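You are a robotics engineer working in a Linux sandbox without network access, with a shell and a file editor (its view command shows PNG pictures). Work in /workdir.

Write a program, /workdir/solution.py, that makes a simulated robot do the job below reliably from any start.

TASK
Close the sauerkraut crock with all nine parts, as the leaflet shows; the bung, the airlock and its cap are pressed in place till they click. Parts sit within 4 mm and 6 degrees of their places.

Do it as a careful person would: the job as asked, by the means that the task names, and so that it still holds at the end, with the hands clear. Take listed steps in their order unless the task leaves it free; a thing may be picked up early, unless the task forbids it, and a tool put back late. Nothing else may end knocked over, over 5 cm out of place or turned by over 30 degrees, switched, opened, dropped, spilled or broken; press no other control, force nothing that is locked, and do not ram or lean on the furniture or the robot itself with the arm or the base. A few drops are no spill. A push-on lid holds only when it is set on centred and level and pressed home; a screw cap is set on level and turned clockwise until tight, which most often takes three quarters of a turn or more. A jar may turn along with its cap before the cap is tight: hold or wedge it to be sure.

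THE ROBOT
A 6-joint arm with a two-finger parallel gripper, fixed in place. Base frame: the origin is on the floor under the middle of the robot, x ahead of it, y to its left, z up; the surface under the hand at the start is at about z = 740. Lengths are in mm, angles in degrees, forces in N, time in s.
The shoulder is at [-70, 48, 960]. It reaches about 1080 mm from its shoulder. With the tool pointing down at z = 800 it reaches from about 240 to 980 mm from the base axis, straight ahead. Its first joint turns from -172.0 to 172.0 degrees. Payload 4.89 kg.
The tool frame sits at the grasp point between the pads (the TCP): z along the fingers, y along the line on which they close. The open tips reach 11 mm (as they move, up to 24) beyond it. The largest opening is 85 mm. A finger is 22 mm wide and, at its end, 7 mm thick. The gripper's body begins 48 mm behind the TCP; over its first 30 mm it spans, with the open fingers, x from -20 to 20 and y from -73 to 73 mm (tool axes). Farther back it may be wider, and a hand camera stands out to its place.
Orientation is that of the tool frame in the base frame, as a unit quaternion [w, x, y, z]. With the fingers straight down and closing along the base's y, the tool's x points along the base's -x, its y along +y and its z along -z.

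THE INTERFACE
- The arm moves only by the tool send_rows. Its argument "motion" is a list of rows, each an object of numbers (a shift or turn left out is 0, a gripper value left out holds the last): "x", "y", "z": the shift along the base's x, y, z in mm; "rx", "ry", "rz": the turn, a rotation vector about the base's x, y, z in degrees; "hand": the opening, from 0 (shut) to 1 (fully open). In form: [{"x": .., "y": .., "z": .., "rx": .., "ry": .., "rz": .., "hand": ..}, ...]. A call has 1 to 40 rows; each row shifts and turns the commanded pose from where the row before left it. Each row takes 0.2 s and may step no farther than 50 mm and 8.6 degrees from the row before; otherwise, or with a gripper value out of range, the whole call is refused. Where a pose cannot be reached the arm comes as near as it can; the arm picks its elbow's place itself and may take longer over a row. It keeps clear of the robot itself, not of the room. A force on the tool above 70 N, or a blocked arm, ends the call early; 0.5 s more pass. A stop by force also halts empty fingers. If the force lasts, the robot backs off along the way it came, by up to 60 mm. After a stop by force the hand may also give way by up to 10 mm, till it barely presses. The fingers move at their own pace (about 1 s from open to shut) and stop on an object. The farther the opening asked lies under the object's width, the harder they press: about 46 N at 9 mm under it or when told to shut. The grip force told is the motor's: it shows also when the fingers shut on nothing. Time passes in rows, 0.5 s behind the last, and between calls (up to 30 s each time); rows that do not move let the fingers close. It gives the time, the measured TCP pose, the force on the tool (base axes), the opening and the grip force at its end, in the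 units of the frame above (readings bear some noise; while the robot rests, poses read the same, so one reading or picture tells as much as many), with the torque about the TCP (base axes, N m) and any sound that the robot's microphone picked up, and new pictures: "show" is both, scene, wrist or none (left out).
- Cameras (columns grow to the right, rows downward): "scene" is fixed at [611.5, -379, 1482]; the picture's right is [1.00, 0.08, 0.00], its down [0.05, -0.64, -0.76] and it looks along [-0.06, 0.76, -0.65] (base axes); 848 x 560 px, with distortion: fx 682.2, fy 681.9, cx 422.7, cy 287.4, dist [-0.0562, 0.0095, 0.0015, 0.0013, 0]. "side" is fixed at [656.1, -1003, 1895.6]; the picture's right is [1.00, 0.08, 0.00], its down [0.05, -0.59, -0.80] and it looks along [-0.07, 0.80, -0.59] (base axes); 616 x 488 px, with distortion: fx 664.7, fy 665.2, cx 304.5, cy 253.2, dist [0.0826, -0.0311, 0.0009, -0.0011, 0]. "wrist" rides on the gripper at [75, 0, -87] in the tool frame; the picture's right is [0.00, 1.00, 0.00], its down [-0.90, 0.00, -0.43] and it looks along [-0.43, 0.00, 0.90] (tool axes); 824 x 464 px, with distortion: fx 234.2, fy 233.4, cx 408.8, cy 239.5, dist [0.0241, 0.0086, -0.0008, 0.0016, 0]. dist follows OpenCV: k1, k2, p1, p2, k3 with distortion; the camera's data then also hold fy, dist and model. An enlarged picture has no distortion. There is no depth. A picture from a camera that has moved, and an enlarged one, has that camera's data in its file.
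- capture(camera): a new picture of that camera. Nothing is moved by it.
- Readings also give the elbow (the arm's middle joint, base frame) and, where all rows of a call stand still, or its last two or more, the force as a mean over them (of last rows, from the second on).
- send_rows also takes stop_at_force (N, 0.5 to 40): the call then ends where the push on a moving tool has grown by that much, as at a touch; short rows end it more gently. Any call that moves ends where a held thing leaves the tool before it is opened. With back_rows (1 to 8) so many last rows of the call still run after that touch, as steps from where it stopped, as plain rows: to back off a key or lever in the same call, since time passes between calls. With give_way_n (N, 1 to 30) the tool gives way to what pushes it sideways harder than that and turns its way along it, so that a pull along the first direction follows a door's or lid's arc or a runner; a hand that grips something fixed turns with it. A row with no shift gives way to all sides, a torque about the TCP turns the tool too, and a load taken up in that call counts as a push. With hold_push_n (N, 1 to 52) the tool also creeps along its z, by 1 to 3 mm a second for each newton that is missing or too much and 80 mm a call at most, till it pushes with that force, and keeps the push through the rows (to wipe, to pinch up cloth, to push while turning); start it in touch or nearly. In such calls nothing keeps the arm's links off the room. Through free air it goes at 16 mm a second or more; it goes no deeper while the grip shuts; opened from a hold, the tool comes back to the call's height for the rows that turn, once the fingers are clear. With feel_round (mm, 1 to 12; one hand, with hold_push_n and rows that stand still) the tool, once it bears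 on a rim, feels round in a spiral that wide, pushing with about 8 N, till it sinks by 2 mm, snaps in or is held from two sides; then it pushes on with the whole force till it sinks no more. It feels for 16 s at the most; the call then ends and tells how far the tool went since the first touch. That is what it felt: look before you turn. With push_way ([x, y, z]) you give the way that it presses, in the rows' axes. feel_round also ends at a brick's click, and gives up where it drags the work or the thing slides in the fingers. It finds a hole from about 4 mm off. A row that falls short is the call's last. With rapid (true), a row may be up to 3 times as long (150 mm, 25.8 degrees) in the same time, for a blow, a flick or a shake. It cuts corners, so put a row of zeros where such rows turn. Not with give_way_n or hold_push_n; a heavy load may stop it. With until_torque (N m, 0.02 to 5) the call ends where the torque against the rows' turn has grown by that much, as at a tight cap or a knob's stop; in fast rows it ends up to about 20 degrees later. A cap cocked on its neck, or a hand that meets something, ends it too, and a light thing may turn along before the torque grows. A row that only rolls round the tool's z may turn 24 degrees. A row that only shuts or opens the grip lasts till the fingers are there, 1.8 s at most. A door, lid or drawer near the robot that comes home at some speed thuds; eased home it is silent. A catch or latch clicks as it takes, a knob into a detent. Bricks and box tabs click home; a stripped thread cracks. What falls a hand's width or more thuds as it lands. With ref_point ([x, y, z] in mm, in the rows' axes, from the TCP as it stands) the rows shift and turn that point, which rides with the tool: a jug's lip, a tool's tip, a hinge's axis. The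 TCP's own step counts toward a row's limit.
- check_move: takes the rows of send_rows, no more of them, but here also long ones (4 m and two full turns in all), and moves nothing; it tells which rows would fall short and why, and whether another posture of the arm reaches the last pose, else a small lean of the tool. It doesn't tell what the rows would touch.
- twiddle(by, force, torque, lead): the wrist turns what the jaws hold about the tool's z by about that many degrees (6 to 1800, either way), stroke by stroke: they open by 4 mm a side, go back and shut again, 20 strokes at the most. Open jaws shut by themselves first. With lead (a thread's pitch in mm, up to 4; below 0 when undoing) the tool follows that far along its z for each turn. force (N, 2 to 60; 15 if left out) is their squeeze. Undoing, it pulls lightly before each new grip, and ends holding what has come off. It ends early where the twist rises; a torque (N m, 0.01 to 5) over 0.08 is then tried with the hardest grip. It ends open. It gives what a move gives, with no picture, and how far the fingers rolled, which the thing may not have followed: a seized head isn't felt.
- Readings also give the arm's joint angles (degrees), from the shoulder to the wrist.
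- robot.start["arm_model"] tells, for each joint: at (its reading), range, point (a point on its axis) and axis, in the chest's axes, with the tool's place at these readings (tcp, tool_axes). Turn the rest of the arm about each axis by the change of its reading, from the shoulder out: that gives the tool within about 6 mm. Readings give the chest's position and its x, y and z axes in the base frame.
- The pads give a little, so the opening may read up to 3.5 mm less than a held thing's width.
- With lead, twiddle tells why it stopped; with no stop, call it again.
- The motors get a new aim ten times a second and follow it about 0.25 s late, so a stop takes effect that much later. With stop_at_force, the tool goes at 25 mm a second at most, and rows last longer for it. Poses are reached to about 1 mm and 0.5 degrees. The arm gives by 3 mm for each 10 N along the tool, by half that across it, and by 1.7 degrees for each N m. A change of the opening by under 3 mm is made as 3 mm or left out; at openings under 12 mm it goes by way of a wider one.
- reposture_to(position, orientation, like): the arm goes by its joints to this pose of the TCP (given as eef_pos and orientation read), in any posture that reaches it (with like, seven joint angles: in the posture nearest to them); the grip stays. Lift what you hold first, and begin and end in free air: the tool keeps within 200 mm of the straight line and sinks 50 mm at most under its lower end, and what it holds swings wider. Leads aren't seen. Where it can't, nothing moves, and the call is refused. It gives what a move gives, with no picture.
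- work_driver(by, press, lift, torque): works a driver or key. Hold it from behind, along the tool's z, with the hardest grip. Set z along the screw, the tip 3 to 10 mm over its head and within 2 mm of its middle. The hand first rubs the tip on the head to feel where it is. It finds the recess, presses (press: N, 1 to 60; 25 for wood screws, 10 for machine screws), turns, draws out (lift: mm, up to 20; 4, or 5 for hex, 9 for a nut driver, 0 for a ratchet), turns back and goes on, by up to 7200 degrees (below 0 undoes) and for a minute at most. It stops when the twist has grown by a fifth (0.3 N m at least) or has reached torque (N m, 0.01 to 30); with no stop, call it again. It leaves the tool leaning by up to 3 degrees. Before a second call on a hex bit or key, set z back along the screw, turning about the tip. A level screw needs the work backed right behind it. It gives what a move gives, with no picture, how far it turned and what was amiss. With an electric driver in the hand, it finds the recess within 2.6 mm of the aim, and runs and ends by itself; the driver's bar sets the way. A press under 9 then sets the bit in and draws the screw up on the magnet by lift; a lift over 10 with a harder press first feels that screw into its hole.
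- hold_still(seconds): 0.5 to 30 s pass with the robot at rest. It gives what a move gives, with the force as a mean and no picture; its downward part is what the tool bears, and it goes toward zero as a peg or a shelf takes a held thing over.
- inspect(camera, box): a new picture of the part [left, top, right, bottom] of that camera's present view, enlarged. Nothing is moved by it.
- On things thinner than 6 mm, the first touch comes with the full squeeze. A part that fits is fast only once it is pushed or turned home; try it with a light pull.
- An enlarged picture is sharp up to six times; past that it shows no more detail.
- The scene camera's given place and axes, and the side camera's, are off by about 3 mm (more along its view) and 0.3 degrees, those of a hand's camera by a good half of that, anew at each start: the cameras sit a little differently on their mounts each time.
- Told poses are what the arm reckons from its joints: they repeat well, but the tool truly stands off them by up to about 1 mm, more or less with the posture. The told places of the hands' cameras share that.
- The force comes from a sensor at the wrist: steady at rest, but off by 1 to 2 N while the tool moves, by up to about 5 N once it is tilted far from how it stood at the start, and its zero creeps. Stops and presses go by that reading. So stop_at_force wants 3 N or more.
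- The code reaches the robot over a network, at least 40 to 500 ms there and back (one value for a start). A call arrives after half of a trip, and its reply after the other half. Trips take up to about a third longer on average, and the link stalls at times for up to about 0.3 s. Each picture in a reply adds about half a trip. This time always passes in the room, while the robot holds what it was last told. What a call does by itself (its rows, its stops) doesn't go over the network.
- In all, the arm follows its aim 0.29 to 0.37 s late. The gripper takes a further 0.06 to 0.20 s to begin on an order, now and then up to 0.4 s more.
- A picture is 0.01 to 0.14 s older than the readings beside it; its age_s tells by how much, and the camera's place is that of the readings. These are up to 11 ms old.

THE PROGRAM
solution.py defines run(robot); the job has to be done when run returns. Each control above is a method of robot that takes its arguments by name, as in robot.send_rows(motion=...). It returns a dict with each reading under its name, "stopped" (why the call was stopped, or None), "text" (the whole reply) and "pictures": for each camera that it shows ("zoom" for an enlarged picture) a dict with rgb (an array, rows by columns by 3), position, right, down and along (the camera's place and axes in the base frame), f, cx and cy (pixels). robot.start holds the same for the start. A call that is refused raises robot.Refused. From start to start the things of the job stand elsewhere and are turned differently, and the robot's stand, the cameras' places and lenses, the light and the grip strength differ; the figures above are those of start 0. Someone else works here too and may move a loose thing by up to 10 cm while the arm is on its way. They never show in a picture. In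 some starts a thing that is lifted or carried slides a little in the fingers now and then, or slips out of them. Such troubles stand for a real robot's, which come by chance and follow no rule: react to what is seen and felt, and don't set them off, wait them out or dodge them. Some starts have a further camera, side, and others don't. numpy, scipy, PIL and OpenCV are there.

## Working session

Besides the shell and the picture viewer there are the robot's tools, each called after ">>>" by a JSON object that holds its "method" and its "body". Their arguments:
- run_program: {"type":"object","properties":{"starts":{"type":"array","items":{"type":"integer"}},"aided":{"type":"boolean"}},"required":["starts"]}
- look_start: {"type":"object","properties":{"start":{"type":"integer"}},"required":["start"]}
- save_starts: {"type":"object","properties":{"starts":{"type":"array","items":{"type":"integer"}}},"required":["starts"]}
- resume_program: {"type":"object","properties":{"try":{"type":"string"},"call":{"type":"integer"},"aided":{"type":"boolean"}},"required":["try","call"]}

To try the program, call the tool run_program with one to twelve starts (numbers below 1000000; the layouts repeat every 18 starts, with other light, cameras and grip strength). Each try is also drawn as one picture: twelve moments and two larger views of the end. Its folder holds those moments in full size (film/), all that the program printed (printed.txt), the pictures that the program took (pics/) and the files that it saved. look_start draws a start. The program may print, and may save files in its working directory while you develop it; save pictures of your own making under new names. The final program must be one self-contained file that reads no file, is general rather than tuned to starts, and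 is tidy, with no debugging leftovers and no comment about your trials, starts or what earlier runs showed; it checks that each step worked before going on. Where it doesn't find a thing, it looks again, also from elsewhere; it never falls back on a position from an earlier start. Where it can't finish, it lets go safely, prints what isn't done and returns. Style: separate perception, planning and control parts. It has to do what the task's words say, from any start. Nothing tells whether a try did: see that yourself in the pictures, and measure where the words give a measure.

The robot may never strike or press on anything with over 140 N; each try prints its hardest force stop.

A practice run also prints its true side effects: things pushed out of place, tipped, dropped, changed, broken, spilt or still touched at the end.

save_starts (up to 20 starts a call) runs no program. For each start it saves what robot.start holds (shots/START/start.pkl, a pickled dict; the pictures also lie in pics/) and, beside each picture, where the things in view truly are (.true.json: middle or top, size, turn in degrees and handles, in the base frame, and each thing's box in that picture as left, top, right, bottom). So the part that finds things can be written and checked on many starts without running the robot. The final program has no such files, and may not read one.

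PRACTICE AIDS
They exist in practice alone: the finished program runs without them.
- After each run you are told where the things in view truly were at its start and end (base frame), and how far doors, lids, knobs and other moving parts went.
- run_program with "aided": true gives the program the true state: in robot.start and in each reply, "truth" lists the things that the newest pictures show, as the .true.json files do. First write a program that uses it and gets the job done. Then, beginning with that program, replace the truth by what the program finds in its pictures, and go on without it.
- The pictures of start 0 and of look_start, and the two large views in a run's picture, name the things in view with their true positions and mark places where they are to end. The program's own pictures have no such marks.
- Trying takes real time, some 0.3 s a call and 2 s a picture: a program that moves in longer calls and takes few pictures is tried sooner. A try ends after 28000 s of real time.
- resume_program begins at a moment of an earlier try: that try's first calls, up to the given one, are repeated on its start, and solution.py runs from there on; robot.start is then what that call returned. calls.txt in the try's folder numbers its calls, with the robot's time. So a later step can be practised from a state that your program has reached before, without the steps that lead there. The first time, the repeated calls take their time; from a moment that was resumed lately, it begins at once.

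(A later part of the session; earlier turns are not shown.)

```bash
cd /workdir && ls && md5sum solution.py final_b20a.py && wc -l src/*.py && cat src/28_world.py src/50_plan.py
```

```text
build.py
chk.py
cnt
dev.py
ed.py
explib.py
final_b20a.py
geo.py
geo2.py
geo3.py
geo4.py
geo5.py
geo6.py
lg.sh
mont.py
pics
rs.sh
runs
shots
show.py
solution.py
src
src_bak1
src_final1
start0
t1.py
t10.py
t11.py
t12.py
t13.py
t14.py
t15.py
t16.py
t17.py
t18.py
t19.py
t2.py
t20.py
t21.py
t22.py
t23.py
t24.py
t25.py
t26.py
t27.py
t28.py
t29.py
t3.py
t30.py
t31.py
t32.py
t4.py
t5.py
t6.py
t7.py
t8.py
t9.py
truths.pkl
v
variants
x_collect.py
x_e.py
x_e_press.py
x_fault.py
x_log.py
x_resume.py
x_truth.py
xh.py
6f6fed462b5d0cfe7b63c884bf683db4  solution.py
b20a01cb947f1a08a8ea5340a47e458e  final_b20a.py
    16 src/00_head.py
   405 src/10_geometry.py
    51 src/20_shapes.py
   137 src/25_robot.py
   150 src/28_world.py
   182 src/30_fit.py
   332 src/40_find.py
    73 src/45_eyes.py
   362 src/50_plan.py
   132 src/60_control.py
   233 src/65_lookout.py
   175 src/70_handler.py
   145 src/80_job.py
  2393 total
# ======================================================================================
# What is known about the table
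# ======================================================================================

TABLE_HEIGHT = 740.0
HOME_DISTANCE, HOME_ANGLE = 3.2, 4.5


class Trouble(Exception):
    """A step didn't go as planned; a new look and a new try may mend it."""


def kind_of(name):
    return name.split()[0]


@dataclass
class Seat:
    """Where a part goes: on the axis of its support, so high over the support's origin."""
    support: str
    height: float
    entry: float            # how far it goes down from where it first may touch
    clicks: bool = False
    creep: float = 0.0      # on a slope it, or what it bears, creeps down by this much times the slope's sine

    def allowance(self, axis):
        """The shift up the slope that makes up for the creep."""
        return self.creep * (Z - axis[2] * axis)

    def way_out(self, axis):
        """The direction from home to the middle of the seat's mouth."""
        return unit(self.entry * axis - self.allowance(axis))


SEATS = {
    "plate": Seat("crock", 55, 49, creep=8),
    "weight": Seat("crock", 61, 43, creep=17),
    "seal": Seat("crock", 100, 4),
    "lid": Seat("crock", 104, 7, creep=5),
    "bung": Seat("lid", 25, 12, clicks=True),
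    "airlock": Seat("bung", 4, 20, clicks=True),
    "float": Seat("airlock", 27, 41),
    "cap": Seat("airlock", 60.5, 7.5, clicks=True),
}
ORDER = ("plate", "weight 1", "weight 2", "seal", "lid", "bung", "airlock", "float", "cap")
COVERS = ("seal", "lid", "bung", "airlock")


class World:
    """Fixed things, loose things (the crock and its parts), and which parts are in the crock."""

    def __init__(self):
        self.fixed = {"table": Body(Shape([box((-2000, -2000, -999), (2000, 2000, 0))]), along_axis(TABLE_HEIGHT))}
        self.loose = {}
        self.seated = []
        self.handled = set()    # the parts that have been lifted, and so may have fallen anywhere
        self.slips = []         # (name, width, cost) of the grips out of which a part has slipped
        self.mirages = []       # (kind, place) where a close look didn't find what was expected
        self.blocks = []        # the tool poses on the way to which the fingers met something
        self.held = None        # the name of the part in the hand
        self.grip = None

    def bodies(self, *without):
        return [body for name, body in {**self.fixed, **self.loose}.items() if name not in without]

    def grounds(self):
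        return [self.fixed["table"], self.fixed["mat"]]

    def hiders(self, *without):
        return self.bodies("table", "mat", *without)

    def load(self):
        """The held part in the tool's frame, or None."""
        return self.held and Body(SHAPES[kind_of(self.held)], self.grip.pose.inverse())

    def carry(self, tool):
        """Put the held part where the hand has it."""
        if self.held:
            self.loose[self.held] = self.load().at(tool @ self.load().pose)

    def may_have_fallen(self, kind):
        return any(kind_of(name) == kind and name not in self.seated for name in self.handled)

    def neighbours(self, name, within):
        """The other parts that lie about within a distance of one, the nearest first."""
        gaps = {other: self.loose[other].distance(self.loose[name].points, within + 1).min()
                for other in ORDER if other in self.loose and other not in (name, *self.seated)}
        return [other for other in sorted(gaps, key=gaps.get) if gaps[other] < within]

    def members(self, name):
        """The names of a thing and of all that sits in it."""
        return [name, *self.seated] if name == "crock" else [name]

    def shell(self, crock="crock"):
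        """The crock and the parts that close it as one body, in the crock's frame."""
        frame = self.loose["crock"].pose
        parts = [self.loose[name].at(frame.inverse() @ self.loose[name].pose) for name in self.seated if name in COVERS]
        return Body(Group([Body(SHAPES[crock], Pose()), *parts]), frame)

    def move_crock(self, pose):
        change = pose @ self.loose["crock"].pose.inverse()
        for name in self.members("crock"):
            self.loose[name] = self.loose[name].at(change @ self.loose[name].pose)

    def ground(self, point):
        """The height of the mat or the table under a point."""
        mat = self.fixed["mat"]
        probe = np.array([[point[0], point[1], mat.middle[2]]])
        return mat.pose.p[2] + MAT_HEIGHT * (mat.distance(probe)[0] < 0)

    def is_on_crock(self, name):
        return name in self.loose and length(self.loose["crock"].pose.local(self.loose[name].middle)[:2]) < 75

    def seats(self, name):
        """The poses in which a part is home, leaving aside the free spin of a round one."""
        seat = SEATS[kind_of(name)]
        home = self.loose[seat.support].pose @ along_axis(seat.height)
        home = home.shifted(seat.allowance(home.axis))
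        if kind_of(name) != "weight":
            return [home]
        taken = [self.loose[other].middle for other in self.seated if kind_of(other) == "weight" and other != name]
        return [pose for pose in (home, home @ Pose(turn(Z, 180))) if all(pose.local(point)[1] < 0 for point in taken)]

    def misplacement(self, name):
        """How far a part is from home: sideways, upward, and in degrees."""
        body = self.loose[name]
        errors = []
        for seat in self.seats(name):
            offset = seat.local(body.middle) - body.shape.middle
            angle = angle_between(seat.axis, body.pose.axis) if body.shape.is_round else length(
                rotvec(seat.R.T @ body.pose.R))
            errors.append((length(offset[:2]), offset[2], angle))
        return min(errors, key=lambda error: error[0])

    def is_home(self, name):
        sideways, upward, angle = self.misplacement(name)
        if name == "float":     # once it is down in the airlock, its walls keep it within the limits
            return sideways < 5 and abs(upward) < 2.5
        return math.hypot(sideways, upward) < HOME_DISTANCE and angle < HOME_ANGLE

    def is_near_home(self, name):
        sideways, upward, _ = self.misplacement(name)
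        return sideways < 12 and abs(upward) < 20

    def is_entered(self, name):
        """Whether a part that clicks sits in the mouth of its seat, ready to be pressed."""
        seat, (sideways, upward, angle) = SEATS[kind_of(name)], self.misplacement(name)
        return seat.clicks and sideways < 4 and upward < seat.entry - 1.2 and angle < 11


# ======================================================================================
# Planning
# ======================================================================================

CARRY_ROOM = 18.0
LEVEL_APPROACH = 190.0      # the last stretch of a path is never lower than its goal
PICK_HOVER, PLACE_HOVER = 60.0, 26.0
SHOVE_RUN_UP, SHOVE = 24.0, 50.0
SIGHT = turn(Y, -15) @ Z


def between(start, goal, share):
    return Pose(twist(np.r_[0, 0, 0, np.radians(rotvec(goal.R @ start.R.T)) * share]).R @ start.R,
                start.p + share * (goal.p - start.p))


def cheapest(options, extra_cost):
    """The best (cost, item) of options, given as (least cost, item); extra_cost is asked as seldom as possible."""
    best = (math.inf, None)
    for cost, item in sorted(options, key=lambda option: option[0]):
        if cost >= best[0]:
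            break
        total = cost + extra_cost(item)
        if total < best[0]:
            best = (total, item)
    return best


@dataclass
class Handle:
    """A place to take a part by, in the part's frame; the fingers close along y, turned by `spin` about z."""
    width: float
    floors: tuple           # heights that the finger tips may reach down to, the best first
    top: float
    centre: tuple = (0, 0)
    spins: tuple = (0,)
    cost: float = 0.0
    is_upended: bool = False    # for a part that lies on its head; heights then count from there


HANDLES = {
    "plate": [Handle(16, (12, 17), 34)],
    "weight": [Handle(12, (20, 23), 34, (0, 32.3), (0, 180)), Handle(35, (20, 23), 34, (0, 32.3), (90, 270), 0.6),
               Handle(51, (19, 23), 34, (0, 35.5), (0, 180), cost=9, is_upended=True)],
    "seal": [Handle(8.5, (5.2,), 11, (0, 69.4), (0, 180))],
    "lid": [Handle(44, (19.5,), 37)],
    "bung": [Handle(30, (14, 13, 9, 5), 24), Handle(30, (2.5, 1.5), 12, cost=9, is_upended=True)],
    "airlock": [Handle(36, (32, 40, 24), 68), Handle(36, (18,), 48, cost=9, is_upended=True)],
    "float": [Handle(21, (22, 18, 14, 11), 34), Handle(21, (16, 10), 34, cost=9, is_upended=True)],
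    "cap": [Handle(43, (2.5, 4.5, 1.5), 12), Handle(43, (2.5, 1.5), 12, cost=9, is_upended=True)],
}
RESTING_TILTS = {"bung": (0, 75), "airlock": (90,), "float": (0, 90), "cap": (0, 90)}


@dataclass
class Grip:
    pose: Pose              # of the tool, in the part's frame
    width: float
    cost: float
    leeway: float = 0.3     # how much of the wanted room may be missing


@functools.lru_cache(maxsize=None)
def grips(kind):
    """All ways to hold that kind of part, with the fingers pitched about the line on which they close."""
    found = []
    for handle in HANDLES[kind]:
        for spin, (rank, floor), pitch, sink in itertools.product(
                handle.spins, enumerate(handle.floors), (0, 12, -12, 24, -24, 35, -35, 45, -45, 55, -55, -70, -85),
                (5, 1)):
            sine, cosine = abs(math.sin(math.radians(pitch))), math.cos(math.radians(pitch))
            height = floor + sink * cosine + PAD_HALF_WIDTH * sine
            edge = (PAD_HALF_WIDTH - 1) / max(sine, 0.3)
            contact = min(handle.top - height, edge) + min(sink / cosine, edge)
            if contact < 4.5 or (sink < 5 and abs(pitch) < 30):
                continue
            axes = turn(Z, spin) @ turn(Y, pitch) @ FINGERS_DOWN
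            pose = Pose(axes, np.r_[handle.centre, height] - (tip_reach(handle.width) - sink) * axes[:, 2])
            if handle.is_upended:
                pose = Pose(turn(Y, 180), SHAPES[kind].height * Z) @ pose
            found.append(Grip(pose, handle.width, handle.cost + 0.3 * rank + 12 / contact + abs(pitch) / 60))
    return found


def touch(opening, pitch=0):
    """The opening and the tool's pose at which the finger tips bear on the middle of a level top."""
    axes = turn(Y, pitch) @ FINGERS_DOWN
    return opening, Pose(axes, -axes @ (-PAD_HALF_WIDTH * np.sign(pitch), 0, tip_reach(opening)))


# The bung jumps home by some millimetres, and the arm with it. The pads' edges cushion that better than their ends.
PRESSES = {"bung": touch(10, pitch=22), "airlock": touch(24), "cap": touch(14)}


def release_height(name, grip):
    """How high over its seat a part is let go: the float goes deeper into the airlock than the fingers can follow."""
    if name != "float":
        return 0.0
    lowest = min(grip.pose.apply(pad.hull())[:, 2].min() for pad in pad_boxes(grip.width))
    return SEATS["float"].entry - lowest + 2.0


@dataclass
class Station:
    """A tool pose at which a part is taken or let go, how the hand gets there, and how wide it is open."""
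    tool: Pose
    way: np.ndarray         # from the station back to free air
    opening: float

    def above(self, distance):
        return self.tool.shifted(self.way * distance)


def spun(pose, shape):
    """The poses that look the same as this one; the first has its y level."""
    if not shape.is_round:
        return [pose]
    side = unit(np.cross(Z, pose.axis) + 1e-3 * Y)
    axes = np.column_stack([np.cross(side, pose.axis), side, pose.axis])
    axes = Rotation.from_matrix(axes).as_matrix()
    return [Pose(axes @ turn(Z, spin), pose.p) for spin in range(0, 360, 15)]


class Planner:
    """Chooses tool poses and paths that are within reach and clear of things."""

    def __init__(self, world, kinematics, scene_eye):
        self.world, self.kinematics, self.scene_eye = world, kinematics, scene_eye

    def rooms(self, tool, opening, obstacles, held=None, enough=25.0):
        """The spare distance from the arm, and from what it holds, to each obstacle."""
        points, need = self.kinematics.points(tool, opening)
        if held is not None:
            points = np.vstack([points, tool.apply(held.points)])
            need = np.r_[need, np.zeros(len(points) - len(need))]
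        return np.array([np.min(body.distance(points, need + enough) - need, initial=enough) for body in obstacles])

    def room(self, tool, opening, obstacles, enough=25.0):
        return float(np.min(self.rooms(tool, opening, obstacles, enough=enough), initial=enough))

    def sidestep(self, tool, opening, obstacles, held, wanted):
        """The pose beside this one from which the hand rises most freely."""

        def crowding(pose):
            rooms = np.array([self.rooms(pose.shifted(up * Z), opening, obstacles, held, wanted) for up in (0, 25, 50)])
            return np.sum(wanted - rooms)

        beside = [tool.shifted(step * heading(way)) for step in (15, 30) for way in range(0, 360, 45)]
        return cheapest([(length(pose.p - tool.p) / 15, pose) for pose in beside if self.kinematics.reaches(pose, 0.3)]
                        + [(0.0, tool)], crowding)[1]

    def _paths(self, start, goal):
        """Paths between two tool poses, the lowest first. In the later ones the wrist is straight while it rolls."""
        first, last = (self.kinematics.wrist_angles(pose) for pose in (start, goal))
        count = int(max(length(goal.p - start.p) / 35, np.abs(last - first).max() / 6)) + 1
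        heights = np.arange(min(start.p[2], goal.p[2]), TABLE_HEIGHT + 480, 25)
        for is_straight, height, ramp in itertools.product((False, True), heights, (1e-6, 0.2)):
            shares = np.linspace(0, 1, (2 * count + 8 if is_straight else count) + 1)
            path = []
            for share in shares[1:-1] if ramp > 0.1 else shares:
                position = start.p + share * (goal.p - start.p)
                wanted = max(height, goal.p[2] - max(0, length((goal.p - position)[:2]) - LEVEL_APPROACH))
                position[2] += max(0, wanted - position[2]) * min(1, max(min(share, 1 - share), 1e-6) / ramp)
                attitude = first + (np.clip(2 * share - 0.5, 0, 1) if is_straight else share) * (last - first)
                if is_straight:
                    attitude[1] = np.interp(share, (0, 0.25, 0.75, 1), (first[1], 90, 90, last[1]))
                path.append(self.kinematics.pose_within_reach(position, attitude))
            path = [start, *path, goal]
            yield [between(a, b, share) for a, b in zip(path, path[1:])
                   for share in np.linspace(0, 1, int(length(b.p - a.p) / 40) + 2)[1:]]

    def route(self, start, goal, opening, obstacles, held=None):
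        """The lowest clear path between two tool poses. `held` is a body in the tool's frame."""

        def is_clear(pose):
            need = np.min([rooms - 2 + 0.12 * length(pose.p - end) for end, rooms in ends], axis=0)
            return (self.kinematics.reaches(pose, 0.3 * wanted / CARRY_ROOM)
                    and np.all(self.rooms(pose, opening, obstacles, held) >= np.minimum(need, wanted)))

        first = self.sidestep(start, opening, obstacles, held, CARRY_ROOM / 2)
        for wanted in (CARRY_ROOM, CARRY_ROOM / 2, 2.0):
            ends = [(pose.p, self.rooms(pose, opening, obstacles, held)) for pose in (first, goal)]
            for path in self._paths(first, goal):
                if all(map(is_clear, path)):
                    return path if first is start else [first, *path]
        raise Trouble("no clear way for the arm")

    def viewpoint(self, target, distance, now, taste=lambda tool: 0.0, hiders=()):
        """A tool pose from which the wrist camera has a free view of a point."""
        joints = self.kinematics.joints(now)
        options = []
        for lean, way in [(0, 0), *itertools.product((15, 30, 45, 60), range(0, 360, 30))]:
            for spin in range(0, 360, 15):
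                axes = turn(heading(way), lean) @ turn(Z, spin) @ FINGERS_DOWN
                tool = Pose(axes, target - axes @ (distance * SIGHT + CAMERA_PLACE))
                if self.kinematics.reaches(tool):
                    goal = self.kinematics.joints(tool)
                    cramp = max(0, -4 - goal[1]) / 2    # an upper arm that leans back comes near the robot's body
                    options.append((lean / 30 + np.abs(goal - joints).max() / 200 + cramp + taste(tool), tool))

        def extra_cost(tool):
            if self.room(tool, FULL_OPENING, self.world.bodies()) < CARRY_ROOM:
                return math.inf
            return 3.0 * any(body.hides(tool.apply(CAMERA_PLACE), target[None])[0] for body in hiders)

        tool = cheapest(options, extra_cost)[1]
        if tool is None:
            raise Trouble("no place to look from")
        return tool

    def _options(self, tools, ways, hover, near, most_lean):
        """The stations within reach, each with what its lean and the turn of the wrist cost."""
        roll = self.kinematics.joints(near)[5]
        options = []
        for tool, way in zip(tools, ways):
            lean = angle_between(tool.axis, -Z)
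            if lean < most_lean and all(self.kinematics.reaches(tool.shifted(way * up)) for up in (0, hover)):
                joints = self.kinematics.joints(tool)
                cost = (lean / 40) ** 2 + abs(joints[5] - roll) / 500 + (abs(joints[4] - 90) / 70) ** 2
                options.append((cost, Station(tool, way, 0.0)))
        return options

    def _crowding(self, station, grip, gaps, hover, close, others):
        """Give a station the widest gap for its fingers that there is room for, and tell what is left to fear.

        The hand may come right up to the `close` bodies, and should stay well off the others.
        """
        if self.room(station.tool, grip.width, close[1:], enough=1) < -grip.leeway:
            return math.inf
        best = math.inf
        for rank, gap in enumerate(gaps):
            opening = min(grip.width + gap, FULL_OPENING)
            if best > 0.6 * rank and self.room(station.tool, opening, close, enough=1) >= -grip.leeway:
                room = min(self.room(station.above(up), opening, others, enough=9) for up in (0, 20, hover))
                cost = 0.6 * rank + 2.5 * (1 - room / 9) ** 2 if room > 0 else math.inf
                if cost < best:
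                    best, station.opening = cost, opening
        return best

    def pick(self, name, grip, near, body=None):
        """The best station for taking a part with a grip, as (cost, station)."""
        body = body or self.world.loose[name]
        tools = [pose @ grip.pose for pose in spun(body.pose, body.shape)]
        ways = [body.pose.axis if body.tilt < 40 else unit(Z - tool.R[2, 1] * tool.R[:, 1]) for tool in tools]
        under = ["table", "mat"] + (self.world.members("crock") if self.world.is_on_crock(name) else [])
        close = [body] + [{**self.world.fixed, **self.world.loose}[other] for other in under if other != name]
        others = self.world.bodies(name, *under)

        def extra_cost(station):
            dread = sum(3 * (station.tool.R[:, 1] @ tool.R[:, 1]) ** 8
                        for tool in self.world.blocks if length(tool.p - station.tool.p) < 30)
            return dread + self._crowding(station, grip, (18, 9), PICK_HOVER, close, others)

        return cheapest(self._options(tools, ways, PICK_HOVER, near, 62), extra_cost)

    def place(self, name, grip, near):
        """The best station for putting a part home that is held with a grip, as (cost, station)."""
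        shape = SHAPES[kind_of(name)]
        seats = [pose for seat in self.world.seats(name) for pose in spun(seat, shape)]
        hover = SEATS[kind_of(name)].entry + PLACE_HOVER
        raised = release_height(name, grip)
        options = self._options([seat @ along_axis(raised) @ grip.pose for seat in seats],
                                [SEATS[kind_of(name)].way_out(seat.axis) for seat in seats], hover + 45, near, 92)
        assembly = [self.world.loose[other] for other in self.world.members("crock")]
        others = self.world.bodies(name, *self.world.members("crock"))

        def extra_cost(station):
            part = Body(shape, station.tool @ grip.pose.inverse())
            cost = self._crowding(station, grip, (9,), hover, [part] + assembly, others)
            if cost < math.inf:
                tool = station.above(hover - raised)
                marks = np.vstack([part.points[::7] + station.way * (hover - raised), part.points[::7]])
                hidden = [body.hides(self.scene_eye, marks) for body in self.kinematics.bodies(tool, grip.width)]
                cost += 2.0 * np.any(hidden, axis=0).mean()
            return cost

        return cheapest(options, extra_cost)

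    def free_spot(self, name):
        """The point of the mat that is farthest from other things, and within easy reach."""
        points = self.world.fixed["mat"].pose.apply(
            [(x, y, MAT_HEIGHT) for x in range(-320, 321, 20) for y in range(-60, 41, 20)])
        room = np.min([body.distance(points + 10 * Z, 200) for body in self.world.hiders(name)], axis=0)
        return points[np.argmax(np.minimum(room, 160) - 0.2 * np.linalg.norm(points - self.kinematics.base, axis=1))]

    def rest(self, name, grip, near):
        """The best station for setting a held part down on the mat, the right way up if it can be."""
        kind, spot = kind_of(name), self.free_spot(name)
        options = []
        for yaw, pitch in itertools.product(range(0, 360, 30), range(-80, 81, 5)):
            tool = Pose(turn(Z, yaw) @ turn(Y, pitch) @ FINGERS_DOWN)
            part = Body(SHAPES[kind], tool @ grip.pose.inverse())
            tool = tool.shifted(spot - np.r_[part.middle[:2], part.points[:, 2].min()])
            askew = min(abs(part.tilt - tilt) / 6 + 3 * rank for rank, tilt in enumerate(RESTING_TILTS.get(kind, (0,))))
            options += [(cost + askew, station) for cost, station in self._options([tool], [Z], PICK_HOVER, near, 82)]

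        def extra_cost(station):
            close = [Body(SHAPES[kind], station.tool @ grip.pose.inverse()), *self.world.grounds()]
            return self._crowding(station, grip, (12,), PICK_HOVER, close, self.world.hiders(name))

        return cheapest(options, extra_cost)

    def transfer(self, name, near, goal):
        """The grip and the station for taking a part, such that `goal` (place or rest) finds a station for it."""
        stations = {}

        def extra_cost(grip):
            cost, stations[id(grip)] = self.pick(name, grip, near)
            return cost + goal(name, grip, stations[id(grip)].tool)[0] if cost < math.inf else cost

        def distrust(grip):
            return sum((0.4 + (grip.cost == cost)) * (grip.width == width)
                       for other, width, cost in self.world.slips if other == name)

        grip = cheapest([(grip.cost + distrust(grip), grip) for grip in grips(kind_of(name))], extra_cost)[1]
        return grip, stations.get(id(grip))

    def shove(self, name, near):
        """The station beside a part from which the shut fingers can push it into the open, and the way they push."""
        body, others = self.world.loose[name], self.world.hiders(name)
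        attitudes = [turn(heading(way), lean) @ turn(Z, spin) @ FINGERS_DOWN for spin in range(0, 360, 30)
                     for lean, way in [(0, 0), *itertools.product((25, 45), range(0, 360, 45))]]

        def gap(shift):
            return min(other.distance(body.points[::3] + shift).min() for other in others)

        options = []
        for way in map(heading, range(0, 360, 20)):
            if min(gap(way * step) for step in (15, 30, SHOVE)) > min(gap(0), 0) - 1:
                tip = body.middle - way * (np.max((body.middle - body.points) @ way) + SHOVE_RUN_UP)
                tip[2] = max(self.world.ground(tip + way * step) for step in (0, SHOVE_RUN_UP + SHOVE)) + 11
                tools = [Pose(axes, tip - tip_reach(0) * axes[:, 2]) for axes in attitudes]
                gain = min(gap(way * SHOVE), 40) / 10
                options += [(cost - gain, (station, way))
                            for cost, station in self._options(tools, [Z] * len(tools), PICK_HOVER, near, 50)]

        def extra_cost(option):
            station, way = option
            path = [station.tool.shifted(way * step) for step in np.linspace(0, SHOVE_RUN_UP + SHOVE, 4)]
            is_free = all(self.kinematics.reaches(tool) and self.room(tool, 0, self.world.bodies(name), 1) > 0
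                          for tool in (*path, station.above(PICK_HOVER), path[-1].shifted(PICK_HOVER * Z)))
            return 0.0 if is_free and self.room(station.tool, 0, [body], 1) > 0 else math.inf

        best = cheapest(options, extra_cost)[1]
        if best is None:
            raise Trouble("there is no way to take it or to push it free")
        return best

    def press(self, name, near):
        """The station at which the finger tips lie on top of a part, ready to push it along its seat's axis."""
        part, axis, (opening, pose) = self.world.loose[name], self.world.seats(name)[0].axis, PRESSES[name]
        top = part.pose.apply(part.shape.height * Z)
        tools = [Pose(swing(Z, axis) @ turn(Z, spin), top) @ pose for spin in range(0, 360, 15)]
        obstacles = self.world.bodies(name, *self.world.members("crock"))
        station = cheapest(self._options(tools, [axis] * len(tools), 40, near, 45),
                           lambda option: 25 - self.room(option.tool, FULL_OPENING, obstacles))[1]
        if station is None:
            raise Trouble("it can't be reached from above")
        station.opening = opening
        return station
```

```bash
cd /workdir && cat src/60_control.py src/70_handler.py
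```

```text
# ======================================================================================
# Control
# ======================================================================================

STILL = {"x": 0.0}
GIVE = 0.35                 # mm for each newton, a little less than the arm truly gives


class Arm:
    """Sends moves to the robot and keeps its latest readings."""

    def __init__(self, robot):
        self.robot = robot
        self.snaps = 0
        self._note(robot.start)

    def listen(self, reply):
        self.snaps += any(sound in str(reply.get("heard")) for sound in ("snap", "click"))

    def _note(self, reply):
        w, x, y, z = reply["orientation"]
        self.tool = Pose(Rotation.from_quat([x, y, z, w]).as_matrix(), reply["eef_pos"])
        self.opening = reply["grip_width"]
        self.squeeze = reply["finger_force"]
        self.force = np.array(reply.get("mean force", reply["ft_force"]))
        self.stopped = reply["stopped"] or next((key for key in reply if key.startswith("out of reach")), None)
        self.listen(reply)

    def _send(self, rows, **options):
        for first in range(0, len(rows), 40):
            try:
                self._note(self.robot.send_rows(motion=rows[first:first + 40], **options))
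            except self.robot.Refused as refusal:
                self.stopped = str(refusal)
            if self.stopped:
                return False
        return True

    def _rows(self, poses, pace):
        rows, last = [], self.tool
        for pose in poses:
            shift, spin = pose.p - last.p, rotvec(pose.R @ last.R.T)
            count = math.ceil(max(length(shift) / pace, length(spin) / min(8.0, pace / 3), 1e-6))
            rows += [dict(zip(("x", "y", "z", "rx", "ry", "rz"), (np.r_[shift, spin] / count).tolist()))] * count
            last = pose
        return rows

    def move(self, poses, pace=45.0, rest=3):
        """Move through free air, by `pace` mm a row at most."""
        if not self._send(self._rows(poses, pace) + [STILL] * rest):
            raise Trouble(self.stopped)

    def nudge(self, shift, rest=2):
        return self._send(self._rows([self.tool.shifted(shift)], 4) + [STILL] * rest)

    def settle_at(self, pose, tolerance=0.45):
        """Make small moves till the joints' friction no longer keeps the tool off a pose."""
        for _ in range(3):
            if length(pose.p - self.tool.p) > tolerance:
                self.nudge(0.75 * (pose.p - self.tool.p))

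    def feel(self, pose, force, pace):
        """Move toward a pose, but stop at a touch; tell whether the way was free."""
        if self._send(self._rows([pose], pace), stop_at_force=force):
            return True
        if "as much as was asked" not in self.stopped:
            raise Trouble(self.stopped)
        return False

    def press(self, way, force, travel, unloaded, steadiness=0.0, step=2.5, rest=5):
        """Push step by step till a snap, a force or a travel; then ease off.

        `unloaded` is the reading of the force in free air. The tool gives way to the sides, but each step takes
        back the share `steadiness` of that drift. A step is `step` mm at most, and `rest` still rows follow it.
        """
        start, snaps = self.tool.p, self.snaps
        for _ in range(40):
            push, gone = (unloaded - self.force) @ way, (self.tool.p - start) @ way
            if self.snaps > snaps or push > force - 1 or gone > travel:
                break
            aside = GIVE / 3 * (self.force - unloaded + push * way) - steadiness * (self.tool.p - start - gone * way)
            if not self.nudge(np.clip(GIVE * (force - push), 1, step) * way + aside, rest):
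                self._send([STILL] * 2)     # for a steady reading of the force
                break
        self.ease_off(way, unloaded)

    def feel_round(self, way, unloaded):
        """Let a held part that bears on a rim find its opening."""
        self._send([STILL] * 5, hold_push_n=10, push_way=way.tolist(), feel_round=3)
        self.ease_off(way, unloaded)

    def ease_off(self, way, unloaded):
        """Take the load off, so that neither the arm nor a springy seat jumps when the fingers let go."""
        for _ in range(7):
            load = self.force - unloaded
            is_pushing = load @ way < -0.8
            if is_pushing or length(load) > 3:
                self.nudge(GIVE / 3 * (load + 2 * (load @ way) * way) - 0.5 * is_pushing * way)

    def set_opening(self, opening, rest=1):
        self._send([{"hand": float(np.clip(opening / FULL_OPENING, 0, 1))}] + [STILL] * rest)


class Mover:
    """Takes the hand, with what it holds, to a pose by a clear path."""

    def __init__(self, arm, world, planner):
        self.arm, self.world, self.planner = arm, world, planner
        self.way_out = None     # where to back off to from a tight place

    def back_off(self):
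        if self.way_out is not None:
            offset = self.way_out - self.arm.tool.p
            self.arm.move([self.arm.tool.shifted(unit(offset) * min(length(offset), 18))], 6, rest=0)
            self.arm.move([Pose(self.arm.tool.R, self.way_out)], 20, rest=2)
            self.way_out = None
            self.world.carry(self.arm.tool)

    def go(self, tool, headroom=45.0):
        """Paths keep over `headroom`, since something may have been put in the way."""
        self.back_off()
        world = self.world
        obstacles = world.bodies(world.held) + [world.fixed["table"].at(along_axis(TABLE_HEIGHT + headroom))]
        path = self.planner.route(self.arm.tool, tool, self.arm.opening, obstacles, world.load())
        try:
            self.arm.move(path)
        except Trouble as trouble:
            if "out of reach" in str(trouble) or "blocked" in str(trouble):
                self.planner.kinematics.barred.append(self.planner.kinematics.joints(tool))
            raise
        finally:
            world.carry(self.arm.tool)
# ======================================================================================
# Skills: taking, putting and pressing
# ======================================================================================

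SQUEEZE = {"plate": 10, "weight": 10, "seal": 6, "lid": 10, "bung": 8, "airlock": 7, "float": 5, "cap": 6}
FULL_PUSH = 56.0
# How hard a part is pushed while it is held, and till how far short of home. The bung must get past a springy lip.
LIGHT_PUSH = (7.0, 0.5)
HELD_PUSHES = {"bung": (28.0, 5.8), "airlock": (14.0, 0.5)}


class BadHold(Trouble):
    """The part has to be set down and taken anew."""


class Jam(BadHold):
    """The part won't go in, so the crock has to be measured anew as well."""


class Blocked(Missed):
    """Something lies where the fingers were to go."""


class Handler:
    """Moves one part at a time."""

    def __init__(self, world, planner, mover, lookout):
        self.world, self.planner, self.mover, self.lookout, self.arm = world, planner, mover, lookout, mover.arm

    def is_holding(self):
        world = self.world
        return bool(world.held) and self.arm.squeeze > 4 and (
            self.arm.opening > world.grip.width - SQUEEZE[kind_of(world.held)] + 1.2)

    def take(self, name, grip, station, views):
        arm, world = self.arm, self.world
        self.mover.go(station.above(PICK_HOVER))
        station.tool = self.lookout.confirm(name, views) @ station.tool
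        arm.set_opening(station.opening)
        self.mover.way_out = station.above(PICK_HOVER).p
        arm.move([station.above(PICK_HOVER - 10), station.above(40)], 15, rest=1)
        if arm.feel(station.tool, 6, 4):
            arm.settle_at(station.tool, 0.7)
        elif length(arm.tool.p - station.tool.p) > 3:
            world.blocks.append(station.tool)
            raise Blocked("the fingers met something")
        arm.set_opening(grip.width - SQUEEZE[kind_of(name)], rest=2)
        closing = arm.tool.R[:, 1]
        centred = arm.tool.shifted(closing * ((station.tool.p - arm.tool.p) @ closing))
        world.held = name
        world.grip = Grip(grip.pose @ station.tool.inverse() @ centred, grip.width, grip.cost, leeway=2.0)
        if not self.is_holding() or arm.opening > grip.width + 2.5:
            world.held = None
            arm.set_opening(station.opening)
            raise Missed("the fingers didn't close on it as they should")
        world.handled.add(name)
        if not world.is_on_crock(name):     # rise on a slant where something overhangs it
            halfway = station.above(PICK_HOVER / 2)
            aside = self.planner.sidestep(halfway, arm.opening, world.hiders(name), world.load(), 5)
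            self.mover.way_out = self.mover.way_out + aside.p - halfway.p
        self.mover.back_off()

    def line_up(self, name):
        """Bring the held part over its seat, and give the station that puts it home."""
        arm, world = self.arm, self.world
        station = self.planner.place(name, world.grip, arm.tool)[1]
        if station is None:
            raise BadHold("it can't be put home as it is held")
        hover = SEATS[kind_of(name)].entry + PLACE_HOVER - release_height(name, world.grip)
        self.mover.go(station.above(hover))
        for _ in range(4):
            if not self.is_holding():
                raise Trouble("it slipped out")
            if not self.lookout.see_at_seat(name):
                raise BadHold("it isn't in the fingers as it was taken")
            part = world.loose[name]
            world.grip.pose = part.pose.inverse() @ arm.tool
            home = min(world.seats(name), key=lambda pose: length(rotvec(pose.R @ part.pose.R.T)))
            if angle_between(part.pose.axis, home.axis) > 35:
                raise BadHold("it sits askew in the fingers")
            if part.shape.is_round:
                home = Pose(swing(part.pose.axis, home.axis) @ part.pose.R, home.p)
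            fall = unit(home.axis + 1.5 * Z) * release_height(name, world.grip)
            station.tool = home.shifted(fall) @ world.grip.pose
            station.way = SEATS[kind_of(name)].way_out(home.axis)
            goal = station.above(hover)
            if length(goal.p - arm.tool.p) < 3 and length(rotvec(goal.R @ arm.tool.R.T)) < 2.5:
                return station
            arm.move([goal], 10)
            world.carry(arm.tool)
        raise BadHold("it keeps shifting in the fingers")

    def put(self, name, is_retry):
        """Lower the held part into its seat and let go."""
        arm, seat = self.arm, SEATS[kind_of(name)]
        station = self.line_up(name)
        raised = release_height(name, self.world.grip)
        depth, down, snaps = seat.entry - raised, -station.way, arm.snaps

        def left():
            return (station.tool.p - arm.tool.p) @ down

        self.mover.way_out = station.above(depth + PLACE_HOVER).p
        arm.move([station.above(depth + 8)], 8, rest=1)
        arm.settle_at(station.above(depth + 8))
        unloaded = arm.force
        if depth < 25 or arm.feel(station.above(8), 4, 2.5):
            arm.feel(station.above(0 if raised else -6), 4, 1)
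        allowed = depth - 3 if seat.clicks else min(6, seat.entry / 2)
        if left() > 1.2 and (seat.clicks or left() < 10):
            force, short = HELD_PUSHES.get(name, LIGHT_PUSH)
            arm.press(down, force, left() - short, unloaded)
        elif seat.clicks:
            arm.ease_off(down, unloaded)
        if left() > allowed and is_retry and arm.snaps == snaps:
            arm.feel_round(down, unloaded)
        if left() > 2 and arm.snaps > snaps:    # the jolt of the click has made the arm back off, lid and all
            arm.feel(station.above(-2), 4, 1)
        elif left() > allowed:
            raise (Jam if is_retry else Trouble)("it doesn't go in")
        self.let_go(station, depth + PLACE_HOVER + 35)
        self.world.loose[name] = self.world.loose[name].at(self.world.loose[name].pose.shifted(raised * down))

    def let_go(self, station, clearance):
        self.world.carry(self.arm.tool)
        self.world.held = None
        self.arm.set_opening(station.opening)
        self.mover.way_out = station.above(clearance).p
        self.mover.back_off()
        self.arm.set_opening(FULL_OPENING)

    def set_down(self):
        """Put the held part on a free piece of the mat."""
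        station = self.planner.rest(self.world.held, self.world.grip, self.arm.tool)[1]
        if station is None:
            raise Trouble("there is no place to set it down")
        self.mover.go(station.above(PICK_HOVER))
        self.mover.way_out = station.above(PICK_HOVER).p
        self.arm.feel(station.above(-10), 4, 2)
        self.let_go(station, PICK_HOVER)

    def shove(self, name):
        """Push a part away from what keeps the fingers from it."""
        arm, body = self.arm, self.world.loose[name]
        station, way = self.planner.shove(name, arm.tool)
        self.mover.go(station.above(PICK_HOVER))
        arm.set_opening(0)
        self.mover.way_out = station.above(PICK_HOVER).p
        if arm.feel(station.tool, 5, 4):
            arm.feel(station.tool.shifted(way * (SHOVE_RUN_UP + SHOVE)), 9, 4)
            pushed = max(0, (arm.tool.p - station.tool.p) @ way - SHOVE_RUN_UP / 2)
            self.world.loose[name] = body.at(body.pose.shifted(pushed * way))
            self.world.handled.add(name)
            self.mover.way_out = arm.tool.p + PICK_HOVER * Z - 8 * way
        self.mover.back_off()
        arm.set_opening(FULL_OPENING)

    def press_home(self, name):
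        """Press a part into its seat with the finger tips, till it snaps. A slow push makes it snap more softly."""
        arm = self.arm
        station = self.planner.press(name, arm.tool)
        self.mover.go(station.above(30))
        arm.set_opening(station.opening)
        self.mover.way_out = station.above(40).p
        arm.move([station.above(8)], 8, rest=1)
        arm.settle_at(station.above(8))
        unloaded = arm.force
        if not arm.feel(station.above(-6), 4, 1):
            travel = self.world.misplacement(name)[1] + 6
            arm.press(-station.way, FULL_PUSH, travel, unloaded, steadiness=0.6, step=1.4, rest=16)
        part = self.world.loose[name]
        sunk = np.clip((station.tool.p - arm.tool.p) @ station.way, 0, max(0, self.world.misplacement(name)[1]))
        self.world.loose[name] = part.at(part.pose.shifted(-sunk * station.way))
        self.mover.back_off()
        arm.set_opening(FULL_OPENING)
```

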